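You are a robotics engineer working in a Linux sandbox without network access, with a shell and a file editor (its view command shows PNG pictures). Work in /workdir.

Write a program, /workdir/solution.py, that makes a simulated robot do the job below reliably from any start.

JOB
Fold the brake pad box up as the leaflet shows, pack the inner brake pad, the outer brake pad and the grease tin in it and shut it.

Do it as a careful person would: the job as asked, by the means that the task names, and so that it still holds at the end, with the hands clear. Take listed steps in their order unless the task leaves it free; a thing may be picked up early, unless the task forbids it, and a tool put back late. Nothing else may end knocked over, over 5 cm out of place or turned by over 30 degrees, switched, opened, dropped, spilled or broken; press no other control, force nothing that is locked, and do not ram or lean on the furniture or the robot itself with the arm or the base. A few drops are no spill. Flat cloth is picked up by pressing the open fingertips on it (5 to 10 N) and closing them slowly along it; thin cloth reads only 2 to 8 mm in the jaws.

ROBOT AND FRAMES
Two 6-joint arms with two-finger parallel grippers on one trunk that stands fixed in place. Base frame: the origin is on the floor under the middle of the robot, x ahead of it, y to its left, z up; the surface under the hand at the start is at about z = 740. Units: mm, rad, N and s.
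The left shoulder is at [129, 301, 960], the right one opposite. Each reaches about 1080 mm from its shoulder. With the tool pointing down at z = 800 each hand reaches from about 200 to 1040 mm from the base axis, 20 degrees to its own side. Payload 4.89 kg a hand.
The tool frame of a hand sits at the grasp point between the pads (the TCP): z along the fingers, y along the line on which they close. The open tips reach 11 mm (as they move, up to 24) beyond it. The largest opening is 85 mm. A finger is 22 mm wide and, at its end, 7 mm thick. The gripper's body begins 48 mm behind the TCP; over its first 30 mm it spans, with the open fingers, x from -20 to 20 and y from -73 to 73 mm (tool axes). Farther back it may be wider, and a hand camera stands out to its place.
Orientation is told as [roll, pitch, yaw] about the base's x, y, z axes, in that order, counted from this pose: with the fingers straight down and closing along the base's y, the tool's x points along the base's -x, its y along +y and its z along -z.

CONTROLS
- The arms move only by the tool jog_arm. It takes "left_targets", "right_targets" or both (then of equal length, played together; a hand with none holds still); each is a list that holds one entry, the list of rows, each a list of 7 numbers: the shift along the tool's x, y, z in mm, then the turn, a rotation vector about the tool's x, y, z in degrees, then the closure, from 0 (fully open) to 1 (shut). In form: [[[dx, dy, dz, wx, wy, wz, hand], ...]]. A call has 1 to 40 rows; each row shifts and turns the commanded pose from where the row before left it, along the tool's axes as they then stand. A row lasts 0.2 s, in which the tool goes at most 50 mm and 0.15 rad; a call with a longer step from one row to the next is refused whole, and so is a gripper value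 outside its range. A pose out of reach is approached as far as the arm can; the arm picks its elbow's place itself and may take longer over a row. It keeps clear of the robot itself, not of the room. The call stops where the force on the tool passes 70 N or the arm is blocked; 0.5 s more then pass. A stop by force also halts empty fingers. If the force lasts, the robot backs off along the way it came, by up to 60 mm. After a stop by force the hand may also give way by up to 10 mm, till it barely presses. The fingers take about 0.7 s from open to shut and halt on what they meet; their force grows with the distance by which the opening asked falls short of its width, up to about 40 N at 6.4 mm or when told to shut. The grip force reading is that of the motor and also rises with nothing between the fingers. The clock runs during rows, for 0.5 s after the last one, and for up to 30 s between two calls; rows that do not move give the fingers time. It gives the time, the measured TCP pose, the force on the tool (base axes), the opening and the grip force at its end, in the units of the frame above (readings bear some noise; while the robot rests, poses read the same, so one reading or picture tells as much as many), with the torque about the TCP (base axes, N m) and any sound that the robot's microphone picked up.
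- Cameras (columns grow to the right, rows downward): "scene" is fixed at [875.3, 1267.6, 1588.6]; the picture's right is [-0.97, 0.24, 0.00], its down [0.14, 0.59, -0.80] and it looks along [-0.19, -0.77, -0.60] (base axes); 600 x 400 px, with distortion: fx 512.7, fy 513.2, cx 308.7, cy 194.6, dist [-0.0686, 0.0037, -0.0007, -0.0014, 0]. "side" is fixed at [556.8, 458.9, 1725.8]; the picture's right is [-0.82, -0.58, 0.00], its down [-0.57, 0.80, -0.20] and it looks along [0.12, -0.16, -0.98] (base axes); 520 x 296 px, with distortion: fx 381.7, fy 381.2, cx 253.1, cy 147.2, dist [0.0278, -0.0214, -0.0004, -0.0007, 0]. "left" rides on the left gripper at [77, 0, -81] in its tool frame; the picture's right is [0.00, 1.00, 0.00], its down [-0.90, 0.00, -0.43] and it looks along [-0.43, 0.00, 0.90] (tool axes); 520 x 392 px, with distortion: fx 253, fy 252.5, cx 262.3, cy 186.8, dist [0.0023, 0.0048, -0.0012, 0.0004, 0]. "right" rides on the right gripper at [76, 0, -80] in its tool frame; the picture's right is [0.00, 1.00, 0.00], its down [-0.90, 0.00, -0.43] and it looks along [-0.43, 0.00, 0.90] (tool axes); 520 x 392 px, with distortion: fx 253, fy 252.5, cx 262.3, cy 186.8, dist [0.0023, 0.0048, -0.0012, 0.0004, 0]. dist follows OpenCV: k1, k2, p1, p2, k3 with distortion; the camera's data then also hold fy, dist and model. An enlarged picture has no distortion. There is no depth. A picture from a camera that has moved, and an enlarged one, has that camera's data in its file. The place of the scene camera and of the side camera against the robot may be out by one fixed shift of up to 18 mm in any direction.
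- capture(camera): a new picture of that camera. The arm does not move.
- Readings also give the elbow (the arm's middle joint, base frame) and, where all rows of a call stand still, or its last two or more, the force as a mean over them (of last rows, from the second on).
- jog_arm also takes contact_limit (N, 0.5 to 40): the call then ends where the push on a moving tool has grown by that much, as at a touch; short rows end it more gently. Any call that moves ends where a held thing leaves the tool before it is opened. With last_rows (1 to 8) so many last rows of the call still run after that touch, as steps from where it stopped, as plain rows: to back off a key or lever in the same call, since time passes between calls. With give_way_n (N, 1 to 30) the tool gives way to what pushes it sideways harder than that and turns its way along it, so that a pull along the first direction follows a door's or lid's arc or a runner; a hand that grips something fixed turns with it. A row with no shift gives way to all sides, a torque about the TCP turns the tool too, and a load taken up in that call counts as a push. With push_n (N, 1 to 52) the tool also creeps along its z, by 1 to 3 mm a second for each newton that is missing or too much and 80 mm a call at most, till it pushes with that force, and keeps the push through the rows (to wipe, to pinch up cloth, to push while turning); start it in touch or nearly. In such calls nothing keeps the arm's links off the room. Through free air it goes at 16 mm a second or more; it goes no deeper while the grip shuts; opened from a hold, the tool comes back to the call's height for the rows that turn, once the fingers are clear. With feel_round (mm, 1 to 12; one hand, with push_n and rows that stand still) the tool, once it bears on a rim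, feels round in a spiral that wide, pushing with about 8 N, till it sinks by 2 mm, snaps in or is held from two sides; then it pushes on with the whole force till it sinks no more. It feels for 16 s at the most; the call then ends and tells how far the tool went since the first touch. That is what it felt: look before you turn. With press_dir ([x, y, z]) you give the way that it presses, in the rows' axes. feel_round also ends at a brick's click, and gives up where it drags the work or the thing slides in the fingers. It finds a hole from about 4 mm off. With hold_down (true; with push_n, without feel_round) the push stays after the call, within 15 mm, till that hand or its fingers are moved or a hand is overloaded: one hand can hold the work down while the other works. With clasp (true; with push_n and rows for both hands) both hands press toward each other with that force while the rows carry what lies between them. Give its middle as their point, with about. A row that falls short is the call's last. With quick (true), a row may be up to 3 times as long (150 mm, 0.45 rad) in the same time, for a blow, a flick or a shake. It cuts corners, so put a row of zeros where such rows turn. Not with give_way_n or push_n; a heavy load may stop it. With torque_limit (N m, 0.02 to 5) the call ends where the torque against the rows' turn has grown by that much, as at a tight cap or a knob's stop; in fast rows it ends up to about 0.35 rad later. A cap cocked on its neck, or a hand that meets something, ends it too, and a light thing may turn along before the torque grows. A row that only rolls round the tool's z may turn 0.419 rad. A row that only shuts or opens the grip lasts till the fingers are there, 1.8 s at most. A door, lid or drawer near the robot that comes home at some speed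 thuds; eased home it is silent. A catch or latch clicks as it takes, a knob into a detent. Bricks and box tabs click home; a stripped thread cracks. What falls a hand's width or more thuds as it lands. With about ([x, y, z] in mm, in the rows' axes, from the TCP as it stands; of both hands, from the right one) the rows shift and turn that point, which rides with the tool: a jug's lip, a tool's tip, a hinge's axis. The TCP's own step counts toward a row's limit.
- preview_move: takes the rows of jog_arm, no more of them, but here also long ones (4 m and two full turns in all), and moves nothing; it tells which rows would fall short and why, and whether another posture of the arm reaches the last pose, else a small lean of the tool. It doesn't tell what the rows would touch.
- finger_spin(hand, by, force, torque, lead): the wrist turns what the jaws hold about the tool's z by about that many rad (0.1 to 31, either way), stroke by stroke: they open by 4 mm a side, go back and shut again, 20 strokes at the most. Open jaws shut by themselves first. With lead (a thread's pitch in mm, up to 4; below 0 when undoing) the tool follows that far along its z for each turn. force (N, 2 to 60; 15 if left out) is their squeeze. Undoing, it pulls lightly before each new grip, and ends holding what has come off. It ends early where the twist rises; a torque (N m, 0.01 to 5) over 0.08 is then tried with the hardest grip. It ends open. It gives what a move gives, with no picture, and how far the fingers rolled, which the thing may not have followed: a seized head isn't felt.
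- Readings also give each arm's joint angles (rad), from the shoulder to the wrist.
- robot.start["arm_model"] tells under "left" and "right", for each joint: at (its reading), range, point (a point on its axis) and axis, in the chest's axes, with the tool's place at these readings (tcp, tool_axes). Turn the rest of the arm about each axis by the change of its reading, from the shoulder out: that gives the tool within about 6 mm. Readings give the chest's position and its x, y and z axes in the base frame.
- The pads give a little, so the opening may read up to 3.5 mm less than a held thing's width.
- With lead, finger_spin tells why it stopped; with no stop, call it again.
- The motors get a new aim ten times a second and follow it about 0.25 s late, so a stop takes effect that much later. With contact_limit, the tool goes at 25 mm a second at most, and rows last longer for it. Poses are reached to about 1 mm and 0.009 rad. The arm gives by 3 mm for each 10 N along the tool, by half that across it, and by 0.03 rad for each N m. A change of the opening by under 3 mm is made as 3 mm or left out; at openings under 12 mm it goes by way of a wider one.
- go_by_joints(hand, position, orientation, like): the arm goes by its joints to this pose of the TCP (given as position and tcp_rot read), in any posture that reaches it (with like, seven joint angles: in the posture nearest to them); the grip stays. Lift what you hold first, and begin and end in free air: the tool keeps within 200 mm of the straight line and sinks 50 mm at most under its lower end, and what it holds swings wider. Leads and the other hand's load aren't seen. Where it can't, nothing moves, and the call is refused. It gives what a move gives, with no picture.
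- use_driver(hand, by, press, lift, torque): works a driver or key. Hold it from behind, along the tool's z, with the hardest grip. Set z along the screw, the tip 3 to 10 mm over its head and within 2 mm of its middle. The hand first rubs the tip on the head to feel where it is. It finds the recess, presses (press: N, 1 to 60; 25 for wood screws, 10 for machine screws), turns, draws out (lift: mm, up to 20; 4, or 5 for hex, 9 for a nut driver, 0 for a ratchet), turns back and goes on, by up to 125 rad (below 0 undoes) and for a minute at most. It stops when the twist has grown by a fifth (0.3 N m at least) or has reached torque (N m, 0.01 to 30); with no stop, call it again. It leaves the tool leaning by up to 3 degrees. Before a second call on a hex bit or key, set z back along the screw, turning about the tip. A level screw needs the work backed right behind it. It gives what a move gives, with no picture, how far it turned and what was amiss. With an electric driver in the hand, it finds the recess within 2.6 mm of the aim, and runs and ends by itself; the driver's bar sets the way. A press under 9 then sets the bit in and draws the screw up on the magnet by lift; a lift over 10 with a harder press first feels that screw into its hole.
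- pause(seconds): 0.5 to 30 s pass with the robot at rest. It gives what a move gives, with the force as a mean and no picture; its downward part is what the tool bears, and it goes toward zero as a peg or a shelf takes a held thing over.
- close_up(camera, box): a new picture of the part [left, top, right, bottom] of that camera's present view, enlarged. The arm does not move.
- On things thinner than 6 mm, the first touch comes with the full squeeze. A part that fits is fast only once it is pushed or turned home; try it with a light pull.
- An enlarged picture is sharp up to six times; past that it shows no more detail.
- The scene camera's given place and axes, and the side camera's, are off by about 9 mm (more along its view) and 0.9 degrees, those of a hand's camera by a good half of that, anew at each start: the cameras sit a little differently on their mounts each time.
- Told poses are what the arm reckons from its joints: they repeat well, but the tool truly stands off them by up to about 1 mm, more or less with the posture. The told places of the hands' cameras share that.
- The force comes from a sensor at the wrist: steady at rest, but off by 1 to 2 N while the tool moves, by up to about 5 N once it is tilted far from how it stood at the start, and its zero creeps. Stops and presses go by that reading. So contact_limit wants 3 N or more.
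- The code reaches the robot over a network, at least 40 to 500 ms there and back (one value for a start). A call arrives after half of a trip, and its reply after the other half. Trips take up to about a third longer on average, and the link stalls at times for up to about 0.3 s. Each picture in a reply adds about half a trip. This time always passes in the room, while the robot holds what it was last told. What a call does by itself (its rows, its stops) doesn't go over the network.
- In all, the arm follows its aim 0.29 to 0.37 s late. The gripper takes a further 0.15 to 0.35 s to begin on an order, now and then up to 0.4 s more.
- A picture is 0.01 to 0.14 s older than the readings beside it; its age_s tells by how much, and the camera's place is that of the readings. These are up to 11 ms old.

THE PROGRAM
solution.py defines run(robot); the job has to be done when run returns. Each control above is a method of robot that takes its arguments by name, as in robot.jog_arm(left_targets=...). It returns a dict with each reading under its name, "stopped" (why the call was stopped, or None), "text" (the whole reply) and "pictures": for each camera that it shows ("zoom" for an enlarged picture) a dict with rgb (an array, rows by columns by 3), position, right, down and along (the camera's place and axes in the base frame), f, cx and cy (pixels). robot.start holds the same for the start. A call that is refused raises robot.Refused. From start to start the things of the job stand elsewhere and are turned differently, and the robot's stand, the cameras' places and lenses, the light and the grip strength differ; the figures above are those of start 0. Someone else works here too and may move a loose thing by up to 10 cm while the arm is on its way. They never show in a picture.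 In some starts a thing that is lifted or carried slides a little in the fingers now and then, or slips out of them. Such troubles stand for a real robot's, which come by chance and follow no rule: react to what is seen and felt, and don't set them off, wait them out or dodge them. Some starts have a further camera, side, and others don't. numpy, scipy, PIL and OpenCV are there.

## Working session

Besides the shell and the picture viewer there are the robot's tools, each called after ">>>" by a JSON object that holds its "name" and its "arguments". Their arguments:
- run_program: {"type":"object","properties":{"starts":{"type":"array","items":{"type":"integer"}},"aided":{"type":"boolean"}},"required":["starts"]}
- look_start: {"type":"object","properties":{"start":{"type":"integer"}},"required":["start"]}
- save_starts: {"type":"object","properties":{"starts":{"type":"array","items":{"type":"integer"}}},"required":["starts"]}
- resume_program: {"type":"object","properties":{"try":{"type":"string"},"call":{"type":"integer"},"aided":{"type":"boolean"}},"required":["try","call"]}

Start 0 reads:
t: 0.0
left_position: [515.5, 530.1, 978.5]
left_tcp_rot: [0.0, 0.0, 0.0]
left_contact_force: [0.0, 0.0, 0.0]
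left_ft_torque: [0.0, 0.0, 0.0]
left_grip_width: 85.2
left_grasp_force: 0.1
left_joint angles: [-0.527, -0.016, 0.0, 2.019, 2.004, 1.571, -0.527]
left_elbow: [58.1, 411.0, 1385.0]
right_position: [560.8, -13.3, 991.6]
right_tcp_rot: [0.0, -0.002, -0.002]
right_contact_force: [0.0, 0.0, 0.0]
right_ft_torque: [0.0, 0.0, 0.0]
right_grip_width: 85.2
right_grasp_force: 0.1
right_joint angles: [0.473, 0.38, 0.0, 1.503, 1.885, 1.571, 0.475]
right_elbow: [196.9, -342.1, 1355.0]
chest position: [-0.1, -0.0, 960.1]
chest axes: [[1.0, 0.0, 0.0], [0.0, 1.0, 0.0], [0.0, 0.0, 1.0]]
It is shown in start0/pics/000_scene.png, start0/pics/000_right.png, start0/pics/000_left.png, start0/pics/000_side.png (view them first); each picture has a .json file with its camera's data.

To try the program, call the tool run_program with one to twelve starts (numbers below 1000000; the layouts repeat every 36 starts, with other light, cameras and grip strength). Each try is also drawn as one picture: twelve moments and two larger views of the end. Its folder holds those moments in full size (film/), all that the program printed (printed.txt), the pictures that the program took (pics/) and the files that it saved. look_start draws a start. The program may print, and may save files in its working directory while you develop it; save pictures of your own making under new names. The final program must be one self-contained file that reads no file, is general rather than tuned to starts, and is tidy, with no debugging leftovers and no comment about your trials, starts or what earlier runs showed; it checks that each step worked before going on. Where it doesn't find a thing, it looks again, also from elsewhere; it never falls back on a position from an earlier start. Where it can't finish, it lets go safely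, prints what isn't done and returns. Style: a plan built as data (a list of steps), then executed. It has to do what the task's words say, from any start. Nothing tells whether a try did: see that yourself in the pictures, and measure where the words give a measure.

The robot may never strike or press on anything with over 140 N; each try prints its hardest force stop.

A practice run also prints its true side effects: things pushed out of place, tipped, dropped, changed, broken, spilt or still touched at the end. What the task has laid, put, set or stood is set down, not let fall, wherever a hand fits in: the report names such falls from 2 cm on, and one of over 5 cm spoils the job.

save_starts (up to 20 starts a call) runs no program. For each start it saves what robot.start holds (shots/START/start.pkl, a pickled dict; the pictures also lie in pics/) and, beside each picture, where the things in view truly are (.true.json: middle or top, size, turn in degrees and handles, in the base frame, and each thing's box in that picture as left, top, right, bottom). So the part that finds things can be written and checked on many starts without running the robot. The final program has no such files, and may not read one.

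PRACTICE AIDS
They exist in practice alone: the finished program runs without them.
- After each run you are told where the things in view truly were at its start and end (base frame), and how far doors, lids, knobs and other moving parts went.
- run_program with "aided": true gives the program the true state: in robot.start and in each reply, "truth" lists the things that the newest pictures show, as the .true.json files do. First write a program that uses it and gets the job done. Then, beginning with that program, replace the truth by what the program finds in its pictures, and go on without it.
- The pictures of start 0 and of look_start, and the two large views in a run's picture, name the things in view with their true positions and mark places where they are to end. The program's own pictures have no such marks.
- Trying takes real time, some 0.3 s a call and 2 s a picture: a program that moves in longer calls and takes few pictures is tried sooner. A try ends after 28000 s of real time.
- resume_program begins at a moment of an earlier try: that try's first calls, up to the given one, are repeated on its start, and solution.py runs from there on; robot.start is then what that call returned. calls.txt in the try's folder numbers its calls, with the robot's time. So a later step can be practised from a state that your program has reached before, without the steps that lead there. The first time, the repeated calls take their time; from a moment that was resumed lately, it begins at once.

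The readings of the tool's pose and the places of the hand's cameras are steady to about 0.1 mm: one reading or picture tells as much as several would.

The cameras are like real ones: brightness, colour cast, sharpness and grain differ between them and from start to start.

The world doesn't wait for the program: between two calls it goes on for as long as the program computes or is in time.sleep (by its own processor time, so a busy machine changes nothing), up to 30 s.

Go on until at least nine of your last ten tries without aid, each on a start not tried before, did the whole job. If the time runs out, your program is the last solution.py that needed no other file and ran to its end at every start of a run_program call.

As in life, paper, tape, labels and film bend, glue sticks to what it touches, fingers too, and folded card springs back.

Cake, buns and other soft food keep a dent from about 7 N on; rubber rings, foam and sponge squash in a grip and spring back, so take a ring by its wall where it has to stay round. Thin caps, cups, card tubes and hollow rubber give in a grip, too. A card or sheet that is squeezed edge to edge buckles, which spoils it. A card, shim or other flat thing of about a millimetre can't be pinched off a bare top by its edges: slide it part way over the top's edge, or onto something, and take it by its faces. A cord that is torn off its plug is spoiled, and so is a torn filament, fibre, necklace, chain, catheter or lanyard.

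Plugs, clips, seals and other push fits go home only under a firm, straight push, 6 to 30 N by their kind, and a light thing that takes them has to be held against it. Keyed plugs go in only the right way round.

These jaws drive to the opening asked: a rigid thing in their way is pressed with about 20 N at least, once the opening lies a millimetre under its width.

```bash
cd /workdir; ls -laR . | head -100; nproc; free -g; python3 -c "import cv2, numpy, scipy; print(cv2.__version__, numpy.__version__, scipy.__version__)"
```

```text
.:
total 16
drwxr-xr-x  4 agent agent 4096 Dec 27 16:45 .
drwxr-xr-x 22 root  root  4096 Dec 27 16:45 ..
drwxr-xr-x  2 agent agent 4096 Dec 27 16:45 pics
drwxr-xr-x  3 agent agent 4096 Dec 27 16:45 start0

./pics:
total 8
drwxr-xr-x 2 agent agent 4096 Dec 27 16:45 .
drwxr-xr-x 4 agent agent 4096 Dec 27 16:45 ..

./start0:
total 12
drwxr-xr-x 3 agent agent 4096 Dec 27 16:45 .
drwxr-xr-x 4 agent agent 4096 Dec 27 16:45 ..
drwxr-xr-x 2 agent agent 4096 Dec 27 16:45 pics

./start0/pics:
total 1208
drwxr-xr-x 2 agent agent   4096 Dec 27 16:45 .
drwxr-xr-x 3 agent agent   4096 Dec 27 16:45 ..
-rw-r--r-- 1 agent agent    269 Jan  1  1970 000_left.json
-rw-r--r-- 1 agent agent 307717 Jan  1  1970 000_left.png
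-rw-r--r-- 1 agent agent    272 Jan  1  1970 000_right.json
-rw-r--r-- 1 agent agent 265374 Jan  1  1970 000_right.png
-rw-r--r-- 1 agent agent    276 Jan  1  1970 000_scene.json
-rw-r--r-- 1 agent agent 389617 Jan  1  1970 000_scene.png
-rw-r--r-- 1 agent agent    277 Jan  1  1970 000_side.json
-rw-r--r-- 1 agent agent 238693 Jan  1  1970 000_side.png
2
               total        used        free      shared  buff/cache   available
Mem:               3           0           3           0           0           3
Swap:              0           0           0
4.12.0 2.3.5 1.16.1
```

View /workdir/start0/pics/000_scene.png

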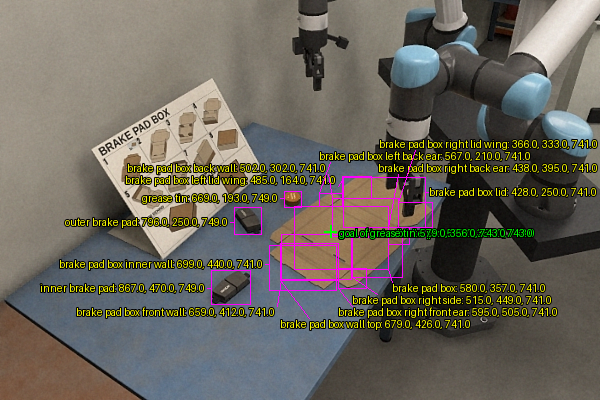

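View /workdir/start0/pics/000_right.png

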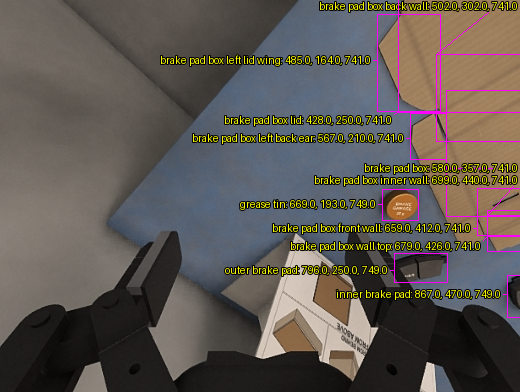

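View /workdir/start0/pics/000_left.png

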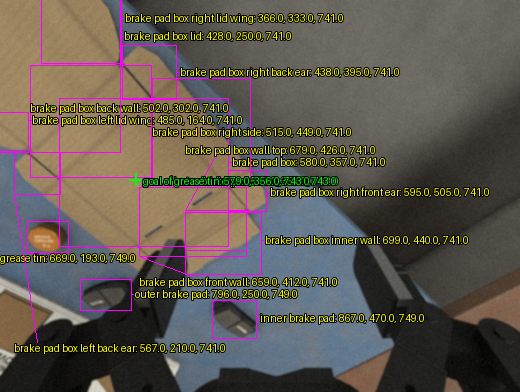

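View /workdir/start0/pics/000_side.png

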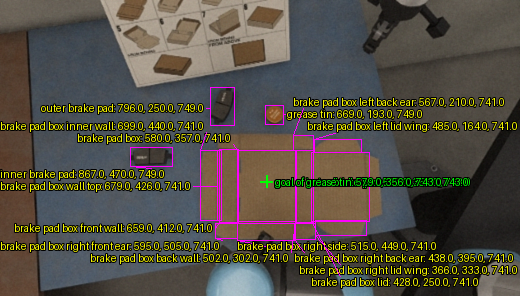

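>>> {"name": "save_starts", "arguments": {"starts": [0,1,2,3,4,5,6,7,8,9,10,11,12,13,14,15,16,17]}}

```text
shots/0: start.pkl, pics/000_scene.true.json, pics/000_right.true.json, pics/000_left.true.json, pics/000_side.true.json
shots/1: start.pkl, pics/000_scene.true.json, pics/000_right.true.json, pics/000_left.true.json, pics/000_side.true.json
shots/2: start.pkl, pics/000_scene.true.json, pics/000_right.true.json, pics/000_left.true.json, pics/000_side.true.json
shots/3: start.pkl, pics/000_scene.true.json, pics/000_right.true.json, pics/000_left.true.json, pics/000_side.true.json
shots/4: start.pkl, pics/000_scene.true.json, pics/000_right.true.json, pics/000_left.true.json, pics/000_side.true.json
shots/5: start.pkl, pics/000_scene.true.json, pics/000_right.true.json, pics/000_left.true.json, pics/000_side.true.json
shots/6: start.pkl, pics/000_scene.true.json, pics/000_right.true.json, pics/000_left.true.json, pics/000_side.true.json
shots/7: start.pkl, pics/000_scene.true.json, pics/000_right.true.json, pics/000_left.true.json, pics/000_side.true.json
shots/8: start.pkl, pics/000_scene.true.json, pics/000_right.true.json, pics/000_left.true.json, pics/000_side.true.json
shots/9: start.pkl, pics/000_scene.true.json, pics/000_right.true.json, pics/000_left.true.json, pics/000_side.true.json
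shots/10: start.pkl, pics/000_scene.true.json, pics/000_right.true.json, pics/000_left.true.json, pics/000_side.true.json
shots/11: start.pkl, pics/000_scene.true.json, pics/000_right.true.json, pics/000_left.true.json, pics/000_side.true.json
shots/12: start.pkl, pics/000_scene.true.json, pics/000_right.true.json, pics/000_left.true.json, pics/000_side.true.json
shots/13: start.pkl, pics/000_scene.true.json, pics/000_right.true.json, pics/000_left.true.json, pics/000_side.true.json
shots/14: start.pkl, pics/000_scene.true.json, pics/000_right.true.json, pics/000_left.true.json, pics/000_side.true.json
shots/15: start.pkl, pics/000_scene.true.json, pics/000_right.true.json, pics/000_left.true.json, pics/000_side.true.json
shots/16: start.pkl, pics/000_scene.true.json, pics/000_right.true.json, pics/000_left.true.json, pics/000_side.true.json
shots/17: start.pkl, pics/000_scene.true.json, pics/000_right.true.json, pics/000_left.true.json, pics/000_side.true.json
```

```bash
cd /workdir; cat start0/pics/*.json; ls -R shots | head -40
```

```text
{"position": [438.7, 529.8, 1059.6], "right": [0.0011, 1.0, 0.0007], "down": [0.902, -0.0013, 0.4319], "along": [0.4319, 0.0002, -0.902], "f": 253.0, "cx": 262.3, "cy": 186.8, "fy": 252.5, "dist": [0.0023, 0.0048, -0.0012, 0.0004, 0], "model": "radial", "age_s": 0.109}{"position": [484.8, -13.1, 1070.8], "right": [0.0014, 1.0, 0.0003], "down": [0.9016, -0.0014, 0.4325], "along": [0.4325, -0.0003, -0.9016], "f": 253.0, "cx": 262.3, "cy": 186.8, "fy": 252.5, "dist": [0.0023, 0.0048, -0.0012, 0.0004, 0], "model": "radial", "age_s": 0.091}{"position": [875.3, 1267.6, 1588.6], "right": [-0.9713, 0.2378, 0.0], "down": [0.1435, 0.586, -0.7975], "along": [-0.1896, -0.7746, -0.6034], "f": 512.7, "cx": 308.7, "cy": 194.6, "fy": 513.2, "dist":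 [-0.0686, 0.0037, -0.0007, -0.0014, 0], "model": "radial", "age_s": 0.123}{"position": [556.8, 458.9, 1725.8], "right": [-0.8162, -0.5777, 0.0], "down": [-0.5659, 0.7996, -0.2011], "along": [0.1162, -0.1641, -0.9796], "f": 381.7, "cx": 253.1, "cy": 147.2, "fy": 381.2, "dist": [0.0278, -0.0214, -0.0004, -0.0007, 0], "model": "radial", "age_s": 0.097}shots:
0
1
10
11
12
13
14
15
16
17
2
3
4
5
6
7
8
9

shots/0:
pics
start.pkl

shots/0/pics:
000_left.json
000_left.png
000_left.true.json
000_right.json
000_right.png
000_right.true.json
000_scene.json
000_scene.png
000_scene.true.json
000_side.json
000_side.png
000_side.true.json

shots/1:
pics
```

>>> {"name": "save_starts", "arguments": {"starts": [18,19,20,21,22,23,24,25,26,27,28,29,30,31,32,33,34,35]}}

```text
shots/18: start.pkl, pics/000_scene.true.json, pics/000_right.true.json, pics/000_left.true.json, pics/000_side.true.json
shots/19: start.pkl, pics/000_scene.true.json, pics/000_right.true.json, pics/000_left.true.json, pics/000_side.true.json
shots/20: start.pkl, pics/000_scene.true.json, pics/000_right.true.json, pics/000_left.true.json, pics/000_side.true.json
shots/21: start.pkl, pics/000_scene.true.json, pics/000_right.true.json, pics/000_left.true.json, pics/000_side.true.json
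shots/22: start.pkl, pics/000_scene.true.json, pics/000_right.true.json, pics/000_left.true.json, pics/000_side.true.json
shots/23: start.pkl, pics/000_scene.true.json, pics/000_right.true.json, pics/000_left.true.json, pics/000_side.true.json
shots/24: start.pkl, pics/000_scene.true.json, pics/000_right.true.json, pics/000_left.true.json, pics/000_side.true.json
shots/25: start.pkl, pics/000_scene.true.json, pics/000_right.true.json, pics/000_left.true.json, pics/000_side.true.json
shots/26: start.pkl, pics/000_scene.true.json, pics/000_right.true.json, pics/000_left.true.json, pics/000_side.true.json
shots/27: start.pkl, pics/000_scene.true.json, pics/000_right.true.json, pics/000_left.true.json, pics/000_side.true.json
shots/28: start.pkl, pics/000_scene.true.json, pics/000_right.true.json, pics/000_left.true.json, pics/000_side.true.json
shots/29: start.pkl, pics/000_scene.true.json, pics/000_right.true.json, pics/000_left.true.json, pics/000_side.true.json
shots/30: start.pkl, pics/000_scene.true.json, pics/000_right.true.json, pics/000_left.true.json, pics/000_side.true.json
shots/31: start.pkl, pics/000_scene.true.json, pics/000_right.true.json, pics/000_left.true.json, pics/000_side.true.json
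shots/32: start.pkl, pics/000_scene.true.json, pics/000_right.true.json, pics/000_left.true.json, pics/000_side.true.json
shots/33: start.pkl, pics/000_scene.true.json, pics/000_right.true.json, pics/000_left.true.json, pics/000_side.true.json
shots/34: start.pkl, pics/000_scene.true.json, pics/000_right.true.json, pics/000_left.true.json, pics/000_side.true.json
shots/35: start.pkl, pics/000_scene.true.json, pics/000_right.true.json, pics/000_left.true.json, pics/000_side.true.json
```

```bash
cd /workdir; python3 -c "
import json,pickle
for c in ['scene','side','left']:
    d=json.load(open(f'shots/0/pics/000_{c}.true.json'))
    print(c)
    if isinstance(d,list):
        for x in d: print(x)
    else: print(d)
s=pickle.load(open('shots/0/start.pkl','rb'))
for k,v in s.items():
    if k!='pictures': print(k,':',v)
for k,v in s['pictures'].items(): print(k,{a:(b if a!='rgb' else b.shape) for a,b in v.items()})
"
```

```text
scene
{'time_s': 0.0, 'things': [{'name': 'brake pad box', 'centre': [580.0, 357.0, 741.0], 'size': [183.0, 148.0, 3.0], 'yaw': 125.0, 'tilt': 0, 'foot_top_z': [740.0, 743.0], 'box': [294, 206, 388, 269]}, {'name': 'inner brake pad', 'centre': [867.0, 470.0, 749.0], 'size': [108.0, 45.0, 18.0], 'yaw': -142.0, 'tilt': 0, 'foot_top_z': [740.0, 758.0], 'box': [211, 270, 250, 304]}, {'name': 'brake pad box inside', 'top': [579.0, 356.0, 743.0], 'size': [156.0, 111.0], 'yaw': 125.0}, {'name': 'outer brake pad', 'centre': [796.0, 250.0, 749.0], 'size': [108.0, 45.0, 18.0], 'yaw': 107.0, 'tilt': 0, 'foot_top_z': [740.0, 758.0], 'box': [234, 207, 261, 234]}, {'name': 'grease tin', 'centre': [669.0, 193.0, 749.0], 'size': [46.0, 46.0, 18.0], 'yaw': 86.0, 'tilt': 0, 'foot_top_z': [740.0, 758.0], 'box': [284, 191, 301, 207]}, {'name': 'brake pad box right side',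 'centre': [515.0, 449.0, 741.0], 'moves': 'turns', 'axis': [0.82, 0.57, 0.0], 'pivot': [528.0, 432.0, 741.0], 'now': 0.0, 'shut_open': [90.0, 0.0], 'box': [352, 237, 402, 277]}, {'name': 'brake pad box right front ear', 'centre': [595.0, 505.0, 741.0], 'handles': [[615.0, 514.0, 741.0]], 'moves': 'turns', 'axis': [0.57, -0.82, 0.0], 'pivot': [573.0, 491.0, 741.0], 'now': -0.0, 'shut_open': [90.0, 0.0], 'box': [338, 268, 366, 288]}, {'name': 'brake pad box right back ear', 'centre': [438.0, 395.0, 741.0], 'handles': [[425.0, 381.0, 741.0]], 'moves': 'turns', 'axis': [-0.57, 0.82, 0.0], 'pivot': [457.0, 409.0, 741.0], 'now': 0.0, 'shut_open': [90.0, 0.0], 'box': [388, 227, 409, 244]}, {'name': 'brake pad box front wall', 'centre': [659.0, 412.0, 741.0], 'moves': 'turns', 'axis': [0.57, -0.82, 0.0], 'pivot': [641.0, 399.0, 741.0], 'now': -0.0, 'shut_open': [90.0, 0.0], 'box': [281, 234, 351, 279]}, {'name': 'brake pad box wall top', 'centre': [679.0, 426.0, 741.0], 'moves': 'turns', 'axis': [0.57, -0.82, 0.0], 'pivot': [676.0, 424.0, 741.0], 'now': -0.0, 'shut_open': [90.0, 0.0], 'box': [280, 243, 338, 280]}, {'name': 'brake pad box inner wall', 'centre': [699.0, 440.0, 741.0], 'handles': [[710.0, 448.0, 741.0]], 'moves': 'turns', 'axis': [0.57, -0.82, 0.0], 'pivot': [682.0, 428.0, 741.0], 'now': 0.0, 'shut_open': [90.0, 0.0], 'box': [269, 245, 336, 290]}, {'name': 'brake pad box left lid wing', 'centre': [485.0, 164.0, 741.0], 'handles': [[483.0, 149.0, 741.0]], 'moves': 'turns', 'axis': [-0.82, -0.57, 0.0], 'pivot': [478.0, 179.0, 741.0], 'now': 0.0, 'shut_open': [90.0, 0.0], 'box': [342, 176, 371, 198]}, {'name': 'brake pad box back wall', 'centre': [502.0, 302.0, 741.0], 'moves': 'turns', 'axis': [-0.57, 0.82, 0.0], 'pivot': [520.0, 314.0, 741.0], 'now': -0.0, 'shut_open':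 [90.0, 0.0], 'box': [332, 198, 398, 236]}, {'name': 'brake pad box left back ear', 'centre': [567.0, 210.0, 741.0], 'handles': [[547.0, 207.0, 741.0]], 'moves': 'turns', 'axis': [-0.57, 0.82, 0.0], 'pivot': [588.0, 223.0, 741.0], 'now': 0.0, 'shut_open': [90.0, 0.0], 'box': [319, 193, 342, 206]}, {'name': 'brake pad box right lid wing', 'centre': [366.0, 333.0, 741.0], 'handles': [[352.0, 336.0, 741.0]], 'moves': 'turns', 'axis': [0.82, 0.57, 0.0], 'pivot': [378.0, 321.0, 741.0], 'now': 0.0, 'shut_open': [90.0, 0.0], 'box': [398, 202, 432, 227]}, {'name': 'brake pad box lid', 'centre': [428.0, 250.0, 741.0], 'moves': 'turns', 'axis': [-0.57, 0.82, 0.0], 'pivot': [484.0, 290.0, 741.0], 'now': 0.0, 'shut_open': [90.0, 0.0], 'box': [343, 177, 425, 227]}]}
side
{'time_s': 0.0, 'things': [{'name': 'brake pad box', 'centre': [580.0, 357.0, 741.0], 'size': [183.0, 148.0, 3.0], 'yaw': 125.0, 'tilt': 0, 'foot_top_z': [740.0, 743.0], 'box': [237, 150, 296, 223]}, {'name': 'inner brake pad', 'centre': [867.0, 470.0, 749.0], 'size': [108.0, 45.0, 18.0], 'yaw': -142.0, 'tilt': 0, 'foot_top_z': [740.0, 758.0], 'box': [130, 147, 172, 166]}, {'name': 'brake pad box inside', 'top': [579.0, 356.0, 743.0], 'size': [156.0, 111.0], 'yaw': 125.0}, {'name': 'outer brake pad', 'centre': [796.0, 250.0, 749.0], 'size': [108.0, 45.0, 18.0], 'yaw': 107.0, 'tilt': 0, 'foot_top_z': [740.0, 758.0], 'box': [210, 87, 234, 125]}, {'name': 'grease tin', 'centre': [669.0, 193.0, 749.0], 'size': [46.0, 46.0, 18.0], 'yaw': 86.0, 'tilt': 0, 'foot_top_z': [740.0, 758.0], 'box': [265, 105, 283, 124]}, {'name': 'brake pad box right side', 'centre': [515.0, 449.0, 741.0], 'moves': 'turns', 'axis': [0.82, 0.57, 0.0], 'pivot': [528.0, 432.0, 741.0], 'now': 0.0, 'shut_open': [90.0, 0.0], 'box': [237, 221, 295, 240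]}, {'name': 'brake pad box right front ear', 'centre': [595.0, 505.0, 741.0], 'handles': [[615.0, 514.0, 741.0]], 'moves': 'turns', 'axis': [0.57, -0.82, 0.0], 'pivot': [573.0, 491.0, 741.0], 'now': -0.0, 'shut_open': [90.0, 0.0], 'box': [215, 223, 237, 238]}, {'name': 'brake pad box right back ear', 'centre': [438.0, 395.0, 741.0], 'handles': [[425.0, 381.0, 741.0]], 'moves': 'turns', 'axis': [-0.57, 0.82, 0.0], 'pivot': [457.0, 409.0, 741.0], 'now': 0.0, 'shut_open': [90.0, 0.0], 'box': [294, 223, 315, 239]}, {'name': 'brake pad box front wall', 'centre': [659.0, 412.0, 741.0], 'moves': 'turns', 'axis': [0.57, -0.82, 0.0], 'pivot': [641.0, 399.0, 741.0], 'now': -0.0, 'shut_open': [90.0, 0.0], 'box': [219, 149, 238, 222]}, {'name': 'brake pad box wall top', 'centre': [679.0, 426.0, 741.0], 'moves': 'turns', 'axis': [0.57, -0.82, 0.0], 'pivot': [676.0, 424.0, 741.0], 'now': -0.0, 'shut_open': [90.0, 0.0], 'box': [217, 150, 221, 220]}, {'name': 'brake pad box inner wall', 'centre': [699.0, 440.0, 741.0], 'handles': [[710.0, 448.0, 741.0]], 'moves': 'turns', 'axis': [0.57, -0.82, 0.0], 'pivot': [682.0, 428.0, 741.0], 'now': 0.0, 'shut_open': [90.0, 0.0], 'box': [200, 150, 219, 220]}, {'name': 'brake pad box left lid wing', 'centre': [485.0, 164.0, 741.0], 'handles': [[483.0, 149.0, 741.0]], 'moves': 'turns', 'axis': [-0.82, -0.57, 0.0], 'pivot': [478.0, 179.0, 741.0], 'now': 0.0, 'shut_open': [90.0, 0.0], 'box': [314, 139, 361, 152]}, {'name': 'brake pad box back wall', 'centre': [502.0, 302.0, 741.0], 'moves': 'turns', 'axis': [-0.57, 0.82, 0.0], 'pivot': [520.0, 314.0, 741.0], 'now': -0.0, 'shut_open': [90.0, 0.0], 'box': [295, 150, 313, 222]}, {'name': 'brake pad box left back ear', 'centre': [567.0, 210.0, 741.0], 'handles': [[547.0, 207.0, 741.0]], 'moves': 'turns',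 'axis': [-0.57, 0.82, 0.0], 'pivot': [588.0, 223.0, 741.0], 'now': 0.0, 'shut_open': [90.0, 0.0], 'box': [293, 135, 313, 150]}, {'name': 'brake pad box right lid wing', 'centre': [366.0, 333.0, 741.0], 'handles': [[352.0, 336.0, 741.0]], 'moves': 'turns', 'axis': [0.82, 0.57, 0.0], 'pivot': [378.0, 321.0, 741.0], 'now': 0.0, 'shut_open': [90.0, 0.0], 'box': [315, 220, 366, 235]}, {'name': 'brake pad box lid', 'centre': [428.0, 250.0, 741.0], 'moves': 'turns', 'axis': [-0.57, 0.82, 0.0], 'pivot': [484.0, 290.0, 741.0], 'now': 0.0, 'shut_open': [90.0, 0.0], 'box': [311, 152, 369, 221]}]}
left
{'time_s': 0.0, 'things': [{'name': 'brake pad box', 'centre': [580.0, 357.0, 741.0], 'size': [183.0, 148.0, 3.0], 'yaw': 125.0, 'tilt': 0, 'foot_top_z': [740.0, 743.0], 'box': [59, 98, 228, 246]}, {'name': 'inner brake pad', 'centre': [867.0, 470.0, 749.0], 'size': [108.0, 45.0, 18.0], 'yaw': -142.0, 'tilt': 0, 'foot_top_z': [740.0, 758.0], 'box': [212, 300, 256, 338]}, {'name': 'brake pad box inside', 'top': [579.0, 356.0, 743.0], 'size': [156.0, 111.0], 'yaw': 125.0}, {'name': 'outer brake pad', 'centre': [796.0, 250.0, 749.0], 'size': [108.0, 45.0, 18.0], 'yaw': 107.0, 'tilt': 0, 'foot_top_z': [740.0, 758.0], 'box': [80, 279, 131, 310]}, {'name': 'grease tin', 'centre': [669.0, 193.0, 749.0], 'size': [46.0, 46.0, 18.0], 'yaw': 86.0, 'tilt': 0, 'foot_top_z': [740.0, 758.0], 'box': [27, 221, 68, 252]}, {'name': 'brake pad box right side', 'centre': [515.0, 449.0, 741.0], 'moves': 'turns', 'axis': [0.82, 0.57, 0.0], 'pivot': [528.0, 432.0, 741.0], 'now': 0.0, 'shut_open': [90.0, 0.0], 'box': [152, 78, 250, 185]}, {'name': 'brake pad box right front ear', 'centre': [595.0, 505.0, 741.0], 'handles': [[615.0, 514.0, 741.0]], 'moves': 'turns', 'axis': [0.57, -0.82, 0.0], 'pivot': [573.0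, 491.0, 741.0], 'now': -0.0, 'shut_open': [90.0, 0.0], 'box': [228, 170, 266, 211]}, {'name': 'brake pad box right back ear', 'centre': [438.0, 395.0, 741.0], 'handles': [[425.0, 381.0, 741.0]], 'moves': 'turns', 'axis': [-0.57, 0.82, 0.0], 'pivot': [457.0, 409.0, 741.0], 'now': 0.0, 'shut_open': [90.0, 0.0], 'box': [122, 45, 176, 99]}, {'name': 'brake pad box front wall', 'centre': [659.0, 412.0, 741.0], 'moves': 'turns', 'axis': [0.57, -0.82, 0.0], 'pivot': [641.0, 399.0, 741.0], 'now': -0.0, 'shut_open': [90.0, 0.0], 'box': [139, 187, 246, 256]}, {'name': 'brake pad box wall top', 'centre': [679.0, 426.0, 741.0], 'moves': 'turns', 'axis': [0.57, -0.82, 0.0], 'pivot': [676.0, 424.0, 741.0], 'now': -0.0, 'shut_open': [90.0, 0.0], 'box': [185, 210, 246, 250]}, {'name': 'brake pad box inner wall', 'centre': [699.0, 440.0, 741.0], 'handles': [[710.0, 448.0, 741.0]], 'moves': 'turns', 'axis': [0.57, -0.82, 0.0], 'pivot': [682.0, 428.0, 741.0], 'now': 0.0, 'shut_open': [90.0, 0.0], 'box': [185, 212, 261, 274]}, {'name': 'brake pad box left lid wing', 'centre': [485.0, 164.0, 741.0], 'handles': [[483.0, 149.0, 741.0]], 'moves': 'turns', 'axis': [-0.82, -0.57, 0.0], 'pivot': [478.0, 179.0, 741.0], 'now': 0.0, 'shut_open': [90.0, 0.0], 'box': [-14, 112, 28, 150]}, {'name': 'brake pad box back wall', 'centre': [502.0, 302.0, 741.0], 'moves': 'turns', 'axis': [-0.57, 0.82, 0.0], 'pivot': [520.0, 314.0, 741.0], 'now': -0.0, 'shut_open': [90.0, 0.0], 'box': [30, 65, 151, 177]}, {'name': 'brake pad box left back ear', 'centre': [567.0, 210.0, 741.0], 'handles': [[547.0, 207.0, 741.0]], 'moves': 'turns', 'axis': [-0.57, 0.82, 0.0], 'pivot': [588.0, 223.0, 741.0], 'now': 0.0, 'shut_open': [90.0, 0.0], 'box': [14, 152, 60, 194]}, {'name': 'brake pad box right lid wing', 'centre': [366.0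, 333.0, 741.0], 'handles': [[352.0, 336.0, 741.0]], 'moves': 'turns', 'axis': [0.82, 0.57, 0.0], 'pivot': [378.0, 321.0, 741.0], 'now': 0.0, 'shut_open': [90.0, 0.0], 'box': [41, -22, 121, 63]}, {'name': 'brake pad box lid', 'centre': [428.0, 250.0, 741.0], 'moves': 'turns', 'axis': [-0.57, 0.82, 0.0], 'pivot': [484.0, 290.0, 741.0], 'now': 0.0, 'shut_open': [90.0, 0.0], 'box': [-17, -24, 120, 152]}]}
stopped : None
text : t: 0.0
left_position: [515.5, 530.1, 978.5]
left_tcp_rot: [0.0, 0.0, 0.0]
left_contact_force: [0.0, 0.0, 0.0]
left_ft_torque: [0.0, 0.0, 0.0]
left_grip_width: 85.2
left_grasp_force: 0.1
left_joint angles: [-0.527, -0.016, 0.0, 2.019, 2.004, 1.571, -0.527]
left_elbow: [58.1, 411.0, 1385.0]
right_position: [560.8, -13.3, 991.6]
right_tcp_rot: [0.0, -0.002, -0.002]
right_contact_force: [0.0, 0.0, 0.0]
right_ft_torque: [0.0, 0.0, 0.0]
right_grip_width: 85.2
right_grasp_force: 0.1
right_joint angles: [0.473, 0.38, 0.0, 1.503, 1.885, 1.571, 0.475]
right_elbow: [196.9, -342.1, 1355.0]
chest position: [-0.1, -0.0, 960.1]
chest axes: [[1.0, 0.0, 0.0], [0.0, 1.0, 0.0], [0.0, 0.0, 1.0]]
t : 0.0
left_position : [515.5, 530.1, 978.5]
left_tcp_rot : [0.0, 0.0, 0.0]
left_contact_force : [0.0, 0.0, 0.0]
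left_ft_torque : [0.0, 0.0, 0.0]
left_grip_width : 85.2
left_grasp_force : 0.1
left_joint angles : [-0.527, -0.016, 0.0, 2.019, 2.004, 1.571, -0.527]
left_elbow : [58.1, 411.0, 1385.0]
right_position : [560.8, -13.3, 991.6]
right_tcp_rot : [0.0, -0.002, -0.002]
right_contact_force : [0.0, 0.0, 0.0]
right_ft_torque : [0.0, 0.0, 0.0]
right_grip_width : 85.2
right_grasp_force : 0.1
right_joint angles : [0.473, 0.38, 0.0, 1.503, 1.885, 1.571, 0.475]
right_elbow : [196.9, -342.1, 1355.0]
chest position : [-0.1, -0.0, 960.1]
chest axes : [[1.0, 0.0, 0.0], [0.0, 1.0, 0.0], [0.0, 0.0, 1.0]]
arm_model : {'left': {'at': [-0.52726, -0.01571, 0.0, 2.01952, 2.00381, 1.5708, -0.52796], 'range': [[-2.96706, 2.96706], [-1.65806, 1.95477], [0.0, 0.0], [0.03491, 2.86234], [-1.15192, 4.76475], [-2.96706, 2.96706], [-3.05433, 3.05433]], 'point': [[60.0, 420.0, 0.0], [129.4, 300.7, 0.0], [129.4, 300.7, 0.0], [57.8, 410.6, 424.9], [365.3, 589.6, 260.5], [429.2, 479.9, 260.5], [515.6, 530.2, 160.5]], 'axis': [[0.0, 0.0, -1.0], [-0.5032, 0.8642, 0.0], [0.0, 0.0, 0.0], [-0.5032, 0.8642, 0.0], [0.5032, -0.8642, 0.0], [0.8642, 0.5032, 0.0001], [-0.0001, -0.0001, 1.0]], 'slides': [False, False, False, False, False, False, False], 'tcp': [515.6, 530.2, 18.5], 'tool_axes': [[-1.0, 0.0006, -0.0001], [0.0006, 1.0, 0.0001], [0.0001, 0.0001, -1.0]]}, 'right': {'at': [0.47316, 0.38083, 0.0, 1.50343, 1.88513, 1.57149, 0.47421], 'range': [[-2.96706, 2.96706], [-1.65806, 1.95477], [0.0, 0.0], [0.03491, 2.86234], [-1.15192, 4.76475], [-2.96706, 2.96706], [-3.05433, 3.05433]], 'point': [[60.0, -420.0, 0.0], [-2.9, -297.2, 0.0], [-2.9, -297.2, 0.0], [197.4, -341.8, 394.6], [529.4, -171.9, 273.7], [471.5, -58.8, 273.7], [560.6, -13.3, 173.8]], 'axis': [[0.0, 0.0, 1.0], [-0.4556, 0.8902, 0.0], [0.0, 0.0, 0.0], [-0.4556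, 0.8902, 0.0], [0.4556, -0.8902, 0.0], [-0.8902, -0.4556, -0.0009], [0.0011, -0.0002, -1.0]], 'slides': [False, False, False, False, False, False, False], 'tcp': [560.8, -13.3, 31.7], 'tool_axes': [[-1.0, 0.0012, -0.0011], [0.0012, 1.0, -0.0002], [0.0011, -0.0002, -1.0]]}}
scene {'position': array([ 875.3, 1267.6, 1588.6]), 'right': array([-0.9713,  0.2378,  0.    ]), 'down': array([ 0.1435,  0.586 , -0.7975]), 'along': array([-0.1896, -0.7746, -0.6034]), 'f': 512.7, 'cx': 308.7, 'cy': 194.6, 'fy': 513.2, 'dist': array([-0.0686,  0.0037, -0.0007, -0.0014,  0.    ]), 'model': 'radial', 'age_s': 0.123, 'rgb': (400, 600, 3)}
right {'position': array([ 484.8,  -13.1, 1070.8]), 'right': array([1.4e-03, 1.0e+00, 3.0e-04]), 'down': array([ 0.9016, -0.0014,  0.4325]), 'along': array([ 4.325e-01, -3.000e-04, -9.016e-01]), 'f': 253.0, 'cx': 262.3, 'cy': 186.8, 'fy': 252.5, 'dist': array([ 0.0023,  0.0048, -0.0012,  0.0004,  0.    ]), 'model': 'radial', 'age_s': 0.091, 'rgb': (392, 520, 3)}
left {'position': array([ 438.7,  529.8, 1059.6]), 'right': array([1.1e-03, 1.0e+00, 7.0e-04]), 'down': array([ 0.902 , -0.0013,  0.4319]), 'along': array([ 4.319e-01,  2.000e-04, -9.020e-01]), 'f': 253.0, 'cx': 262.3, 'cy': 186.8, 'fy': 252.5, 'dist': array([ 0.0023,  0.0048, -0.0012,  0.0004,  0.    ]), 'model': 'radial', 'age_s': 0.109, 'rgb': (392, 520, 3)}
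side {'position': array([ 556.8,  458.9, 1725.8]), 'right': array([-0.8162, -0.5777,  0.    ]), 'down': array([-0.5659,  0.7996, -0.2011]), 'along': array([ 0.1162, -0.1641, -0.9796]), 'f': 381.7, 'cx': 253.1, 'cy': 147.2, 'fy': 381.2, 'dist': array([ 0.0278, -0.0214, -0.0004, -0.0007,  0.    ]), 'model': 'radial', 'age_s': 0.097, 'rgb': (296, 520, 3)}
```

```bash
cd /workdir; mkdir -p tmp; cat > tmp/ov.py <<'E'
import json,pickle,numpy as np,cv2
for s in range(36):
    st=pickle.load(open(f'shots/{s}/start.pkl','rb'))
    T={}
    for c in st['pictures']:
        for x in json.load(open(f'shots/{s}/pics/000_{c}.true.json'))['things']: T[x['name']]=x
    b=T['brake pad box']
    def g(n): 
        x=T.get(n); 
        return (x['centre'][:2],x['yaw'],x['size']) if x else None
    print(s,list(st['pictures']),b['centre'],b['size'],b['yaw'],'|',g('inner brake pad'),g('outer brake pad'),g('grease tin'), st['left_position'],st['right_position'], st['chest position'])
ims=[]
for s in range(36):
    st=pickle.load(open(f'shots/{s}/start.pkl','rb'))
    im=st['pictures']['scene']['rgb'][:,:,::-1].copy()
    im=cv2.resize(im,(480,320),interpolation=cv2.INTER_AREA)
    cv2.putText(im,str(s),(5,25),0,0.8,(0,255,255),2)
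    ims.append(im)
for k in range(3):
    cv2.imwrite(f'tmp/sc{k}.png',np.vstack([np.hstack(ims[k*12+r*4:k*12+r*4+4]) for r in range(3)]))
E
python3 tmp/ov.py
```

```text
0 ['scene', 'right', 'left', 'side'] [580.0, 357.0, 741.0] [183.0, 148.0, 3.0] 125.0 | ([867.0, 470.0], -142.0, [108.0, 45.0, 18.0]) ([796.0, 250.0], 107.0, [108.0, 45.0, 18.0]) ([669.0, 193.0], 86.0, [46.0, 46.0, 18.0]) [515.5, 530.1, 978.5] [560.8, -13.3, 991.6] [-0.1, -0.0, 960.1]
1 ['scene', 'right', 'left', 'side'] [713.0, 437.0, 741.0] [183.0, 148.0, 3.0] 129.0 | ([930.0, 314.0], -122.0, [108.0, 45.0, 18.0]) ([779.0, 231.0], 35.0, [108.0, 45.0, 18.0]) ([715.0, 106.0], 31.0, [46.0, 46.0, 18.0]) [489.9, 422.4, 979.2] [559.0, -36.4, 1069.7] [0.1, 0.1, 959.9]
2 ['scene', 'right', 'left', 'side'] [721.0, 379.0, 741.0] [183.0, 148.0, 3.0] 106.0 | ([1062.0, 389.0], -43.0, [108.0, 45.0, 18.0]) ([833.0, 136.0], 174.0, [108.0, 45.0, 18.0]) ([697.0, 88.0], -129.0, [46.0, 46.0, 18.0]) [549.7, 440.6, 992.9] [556.4, -67.4, 1017.7] [-0.1, -0.1, 960.1]
3 ['scene', 'right', 'left', 'side'] [717.0, 27.0, 741.0] [183.0, 148.0, 3.0] -20.0 | ([1055.0, 321.0], 82.0, [108.0, 45.0, 18.0]) ([957.0, 83.0], -155.0, [108.0, 45.0, 18.0]) ([804.0, -213.0], 82.0, [46.0, 46.0, 18.0]) [646.6, 291.5, 1005.2] [675.8, -278.2, 1036.9] [-0.1, 0.1, 960.0]
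4 ['scene', 'right', 'left', 'side'] [597.0, 137.0, 741.0] [183.0, 148.0, 3.0] -7.0 | ([951.0, 353.0], 51.0, [108.0, 45.0, 18.0]) ([870.0, 158.0], 98.0, [108.0, 45.0, 18.0]) ([806.0, 88.0], 138.0, [46.0, 46.0, 18.0]) [522.6, 381.5, 1046.4] [602.8, -62.0, 995.0] [0.1, -0.0, 960.0]
5 ['scene', 'right', 'left', 'side'] [679.0, -114.0, 741.0] [183.0, 148.0, 3.0] 95.0 | ([1067.0, -221.0], -16.0, [108.0, 45.0, 18.0]) ([831.0, -358.0], 57.0, [108.0, 45.0, 18.0]) ([668.0, -373.0], 80.0, [46.0, 46.0, 18.0]) [549.1, 113.0, 978.9] [459.1, -423.2, 1030.6] [0.1, -0.2, 959.9]
6 ['scene', 'right', 'left', 'side'] [650.0, -99.0, 741.0] [183.0, 148.0, 3.0] -81.0 | ([996.0, -307.0], 31.0, [108.0, 45.0, 18.0]) ([835.0, -263.0], 79.0, [108.0, 45.0, 18.0]) ([492.0, -323.0], 84.0, [46.0, 46.0, 18.0]) [559.1, 37.3, 1082.6] [470.7, -382.3, 989.1] [0.2, 0.0, 960.0]
7 ['scene', 'right', 'left', 'side'] [718.0, 286.0, 741.0] [183.0, 148.0, 3.0] 132.0 | ([1065.0, 336.0], -15.0, [108.0, 45.0, 18.0]) ([941.0, 270.0], -30.0, [108.0, 45.0, 18.0]) ([790.0, 78.0], -129.0, [46.0, 46.0, 18.0]) [574.5, 479.3, 973.5] [553.4, -90.8, 993.2] [-0.1, -0.1, 959.9]
8 ['scene', 'right', 'left', 'side'] [616.0, 322.0, 741.0] [183.0, 148.0, 3.0] 137.0 | ([919.0, 344.0], 117.0, [108.0, 45.0, 18.0]) ([790.0, 199.0], -151.0, [108.0, 45.0, 18.0]) ([640.0, 67.0], -125.0, [46.0, 46.0, 18.0]) [563.0, 513.2, 984.5] [556.3, -70.4, 1011.9] [-0.0, 0.0, 959.9]
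9 ['scene', 'right', 'left', 'side'] [744.0, -22.0, 741.0] [183.0, 148.0, 3.0] 86.0 | ([900.0, -346.0], -100.0, [108.0, 45.0, 18.0]) ([756.0, -250.0], -111.0, [108.0, 45.0, 18.0]) ([460.0, -225.0], 19.0, [46.0, 46.0, 18.0]) [640.9, 87.6, 1010.8] [508.9, -428.8, 1009.2] [-0.0, 0.1, 960.0]
10 ['scene', 'right', 'left', 'side'] [724.0, -54.0, 741.0] [183.0, 148.0, 3.0] 91.0 | ([916.0, -284.0], -2.0, [108.0, 45.0, 18.0]) ([705.0, -301.0], -43.0, [108.0, 45.0, 18.0]) ([577.0, -296.0], 173.0, [46.0, 46.0, 18.0]) [553.6, 89.5, 979.9] [431.3, -358.4, 1057.5] [0.1, 0.0, 959.9]
11 ['scene', 'right', 'left', 'side'] [678.0, 478.0, 741.0] [183.0, 148.0, 3.0] 100.0 | ([901.0, 338.0], -68.0, [108.0, 45.0, 18.0]) ([825.0, 247.0], -98.0, [108.0, 45.0, 18.0]) ([593.0, 237.0], -80.0, [46.0, 46.0, 18.0]) [431.3, 626.0, 1042.0] [471.4, 47.6, 1005.0] [-0.1, 0.0, 960.0]
12 ['scene', 'right', 'left', 'side'] [743.0, -85.0, 741.0] [183.0, 148.0, 3.0] -94.0 | ([1016.0, -345.0], -151.0, [108.0, 45.0, 18.0]) ([616.0, -292.0], -134.0, [108.0, 45.0, 18.0]) ([763.0, -298.0], 149.0, [46.0, 46.0, 18.0]) [546.1, 128.2, 1070.4] [639.6, -406.7, 1015.2] [0.1, 0.1, 959.9]
13 ['scene', 'right', 'left', 'side'] [845.0, -110.0, 741.0] [183.0, 148.0, 3.0] 54.0 | ([810.0, -348.0], -6.0, [108.0, 45.0, 18.0]) ([605.0, -348.0], -28.0, [108.0, 45.0, 18.0]) ([471.0, -256.0], -102.0, [46.0, 46.0, 18.0]) [558.8, 45.5, 1042.9] [471.6, -467.4, 1019.3] [-0.1, 0.1, 960.1]
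14 ['scene', 'right', 'left', 'side'] [735.0, 261.0, 741.0] [183.0, 148.0, 3.0] 114.0 | ([1042.0, 326.0], 94.0, [108.0, 45.0, 18.0]) ([716.0, 15.0], -137.0, [108.0, 45.0, 18.0]) ([658.0, -99.0], 144.0, [46.0, 46.0, 18.0]) [555.0, 326.5, 1063.4] [558.2, -48.6, 1030.2] [0.1, -0.0, 960.1]
15 ['scene', 'right', 'left', 'side'] [668.0, 269.0, 741.0] [183.0, 148.0, 3.0] 145.0 | ([912.0, 292.0], -51.0, [108.0, 45.0, 18.0]) ([1003.0, 392.0], 23.0, [108.0, 45.0, 18.0]) ([679.0, -12.0], 9.0, [46.0, 46.0, 18.0]) [550.8, 394.4, 1034.3] [560.2, -2.8, 1058.1] [-0.1, 0.1, 960.0]
16 ['scene', 'right', 'left', 'side'] [695.0, 360.0, 741.0] [183.0, 148.0, 3.0] -56.0 | ([991.0, 360.0], -78.0, [108.0, 45.0, 18.0]) ([868.0, 212.0], 118.0, [108.0, 45.0, 18.0]) ([602.0, 103.0], -29.0, [46.0, 46.0, 18.0]) [528.2, 567.5, 1077.4] [557.5, -55.9, 991.8] [0.1, 0.1, 960.2]
17 ['scene', 'right', 'left', 'side'] [715.0, 361.0, 741.0] [183.0, 148.0, 3.0] 144.0 | ([1007.0, 308.0], 5.0, [108.0, 45.0, 18.0]) ([778.0, 76.0], 62.0, [108.0, 45.0, 18.0]) ([641.0, -9.0], -85.0, [46.0, 46.0, 18.0]) [454.0, 449.9, 1059.5] [551.7, -98.1, 1012.2] [0.1, -0.0, 960.2]
18 ['scene', 'right', 'left', 'side'] [682.0, 307.0, 741.0] [183.0, 148.0, 3.0] 142.0 | ([919.0, 407.0], -101.0, [108.0, 45.0, 18.0]) ([864.0, 205.0], 141.0, [108.0, 45.0, 18.0]) ([803.0, 113.0], -11.0, [46.0, 46.0, 18.0]) [467.6, 403.1, 1046.5] [558.1, -50.7, 1081.0] [0.1, 0.1, 960.1]
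19 ['scene', 'right', 'left', 'side'] [687.0, 287.0, 741.0] [183.0, 148.0, 3.0] 150.0 | ([1021.0, 310.0], 23.0, [108.0, 45.0, 18.0]) ([902.0, 201.0], 71.0, [108.0, 45.0, 18.0]) ([815.0, 119.0], 3.0, [46.0, 46.0, 18.0]) [561.5, 501.0, 1051.6] [559.7, -21.9, 1024.2] [0.0, -0.2, 960.1]
20 ['scene', 'right', 'left', 'side'] [605.0, 320.0, 741.0] [183.0, 148.0, 3.0] -78.0 | ([931.0, 350.0], -68.0, [108.0, 45.0, 18.0]) ([726.0, 108.0], -31.0, [108.0, 45.0, 18.0]) ([649.0, 58.0], 142.0, [46.0, 46.0, 18.0]) [525.4, 375.0, 1023.6] [560.6, -3.5, 995.2] [0.1, 0.1, 960.1]
21 ['scene', 'right', 'left', 'side'] [781.0, 398.0, 741.0] [183.0, 148.0, 3.0] -20.0 | ([1004.0, 342.0], -13.0, [108.0, 45.0, 18.0]) ([782.0, 158.0], 161.0, [108.0, 45.0, 18.0]) ([591.0, -3.0], 23.0, [46.0, 46.0, 18.0]) [476.3, 532.2, 1069.5] [559.0, -36.7, 1047.0] [-0.1, -0.1, 960.1]
22 ['scene', 'right', 'left', 'side'] [742.0, -148.0, 741.0] [183.0, 148.0, 3.0] 107.0 | ([949.0, -303.0], 90.0, [108.0, 45.0, 18.0]) ([660.0, -350.0], -53.0, [108.0, 45.0, 18.0]) ([517.0, -377.0], 151.0, [46.0, 46.0, 18.0]) [644.1, 58.1, 1015.6] [468.4, -475.8, 1060.4] [-0.3, 0.1, 960.1]
23 ['scene', 'right', 'left', 'side'] [624.0, -117.0, 741.0] [183.0, 148.0, 3.0] 91.0 | ([1053.0, -308.0], -116.0, [108.0, 45.0, 18.0]) ([889.0, -267.0], -6.0, [108.0, 45.0, 18.0]) ([752.0, -313.0], -32.0, [46.0, 46.0, 18.0]) [559.5, 29.8, 1030.5] [538.4, -506.1, 983.3] [-0.0, -0.1, 959.9]
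24 ['scene', 'right', 'left', 'side'] [704.0, 319.0, 741.0] [183.0, 148.0, 3.0] 108.0 | ([1034.0, 340.0], -71.0, [108.0, 45.0, 18.0]) ([815.0, 114.0], 75.0, [108.0, 45.0, 18.0]) ([659.0, -2.0], 148.0, [46.0, 46.0, 18.0]) [515.5, 361.3, 1066.3] [641.8, -79.9, 1004.7] [-0.1, 0.1, 960.0]
25 ['scene', 'right', 'left', 'side'] [754.0, 424.0, 741.0] [183.0, 148.0, 3.0] -28.0 | ([984.0, 352.0], -4.0, [108.0, 45.0, 18.0]) ([600.0, 75.0], 126.0, [108.0, 45.0, 18.0]) ([654.0, 136.0], 137.0, [46.0, 46.0, 18.0]) [556.9, 476.9, 980.9] [559.7, -24.0, 996.0] [0.1, -0.2, 960.0]
26 ['scene', 'right', 'left', 'side'] [746.0, 282.0, 741.0] [183.0, 148.0, 3.0] 99.0 | ([1027.0, 551.0], 131.0, [108.0, 45.0, 18.0]) ([829.0, 107.0], 28.0, [108.0, 45.0, 18.0]) ([680.0, 33.0], 133.0, [46.0, 46.0, 18.0]) [613.7, 519.5, 1015.3] [559.8, -24.2, 1057.0] [-0.1, -0.0, 960.0]
27 ['scene', 'right', 'left', 'side'] [755.0, -44.0, 741.0] [183.0, 148.0, 3.0] 86.0 | ([983.0, -278.0], -15.0, [108.0, 45.0, 18.0]) ([766.0, -277.0], -176.0, [108.0, 45.0, 18.0]) ([515.0, -255.0], 160.0, [46.0, 46.0, 18.0]) [584.7, 131.8, 978.4] [486.5, -345.2, 999.2] [0.1, 0.1, 959.8]
28 ['scene', 'right', 'left', 'side'] [753.0, -58.0, 741.0] [183.0, 148.0, 3.0] 107.0 | ([926.0, -255.0], 8.0, [108.0, 45.0, 18.0]) ([763.0, -292.0], -41.0, [108.0, 45.0, 18.0]) ([541.0, -298.0], -26.0, [46.0, 46.0, 18.0]) [643.2, 66.9, 988.4] [647.3, -428.2, 996.3] [0.1, -0.0, 959.9]
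29 ['scene', 'right', 'left', 'side'] [645.0, 236.0, 741.0] [183.0, 148.0, 3.0] 124.0 | ([1085.0, 313.0], -110.0, [108.0, 45.0, 18.0]) ([947.0, 267.0], -83.0, [108.0, 45.0, 18.0]) ([838.0, 120.0], -171.0, [46.0, 46.0, 18.0]) [508.5, 467.6, 1045.0] [559.7, -31.4, 1046.9] [-0.2, 0.1, 960.2]
30 ['scene', 'right', 'left', 'side'] [705.0, 416.0, 741.0] [183.0, 148.0, 3.0] 119.0 | ([809.0, 259.0], 39.0, [108.0, 45.0, 18.0]) ([940.0, 405.0], -139.0, [108.0, 45.0, 18.0]) ([734.0, 132.0], -71.0, [46.0, 46.0, 18.0]) [481.9, 489.7, 1037.4] [473.4, 27.2, 1006.9] [-0.0, 0.1, 960.1]
31 ['scene', 'right', 'left', 'side'] [713.0, -162.0, 741.0] [183.0, 148.0, 3.0] 93.0 | ([959.0, -322.0], 149.0, [108.0, 45.0, 18.0]) ([774.0, -347.0], 143.0, [108.0, 45.0, 18.0]) ([534.0, -348.0], -119.0, [46.0, 46.0, 18.0]) [559.7, -23.7, 1034.9] [473.0, -452.4, 1073.1] [0.0, -0.1, 960.0]
32 ['scene', 'right', 'left', 'side'] [798.0, 515.0, 741.0] [183.0, 148.0, 3.0] 113.0 | ([981.0, 362.0], -27.0, [108.0, 45.0, 18.0]) ([881.0, 279.0], 110.0, [108.0, 45.0, 18.0]) ([692.0, 257.0], 99.0, [46.0, 46.0, 18.0]) [429.5, 595.4, 1055.5] [471.2, 53.5, 1056.8] [-0.1, 0.0, 959.9]
33 ['scene', 'right', 'left', 'side'] [690.0, 229.0, 741.0] [183.0, 148.0, 3.0] 125.0 | ([1073.0, 364.0], 99.0, [108.0, 45.0, 18.0]) ([893.0, 172.0], 74.0, [108.0, 45.0, 18.0]) ([773.0, 57.0], 12.0, [46.0, 46.0, 18.0]) [538.6, 501.7, 1047.0] [549.1, -114.9, 1033.5] [-0.2, 0.0, 960.0]
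34 ['scene', 'right', 'left', 'side'] [720.0, 325.0, 741.0] [183.0, 148.0, 3.0] 162.0 | ([944.0, 258.0], -70.0, [108.0, 45.0, 18.0]) ([880.0, 174.0], -32.0, [108.0, 45.0, 18.0]) ([693.0, -26.0], -109.0, [46.0, 46.0, 18.0]) [495.1, 408.8, 1010.3] [557.6, -55.6, 1081.6] [-0.0, 0.0, 960.0]
35 ['scene', 'right', 'left', 'side'] [614.0, 292.0, 741.0] [183.0, 148.0, 3.0] -52.0 | ([1013.0, 371.0], -110.0, [108.0, 45.0, 18.0]) ([565.0, 5.0], 127.0, [108.0, 45.0, 18.0]) ([712.0, 121.0], 111.0, [46.0, 46.0, 18.0]) [598.8, 426.7, 1060.7] [640.2, -89.2, 976.5] [-0.1, 0.0, 960.1]
```

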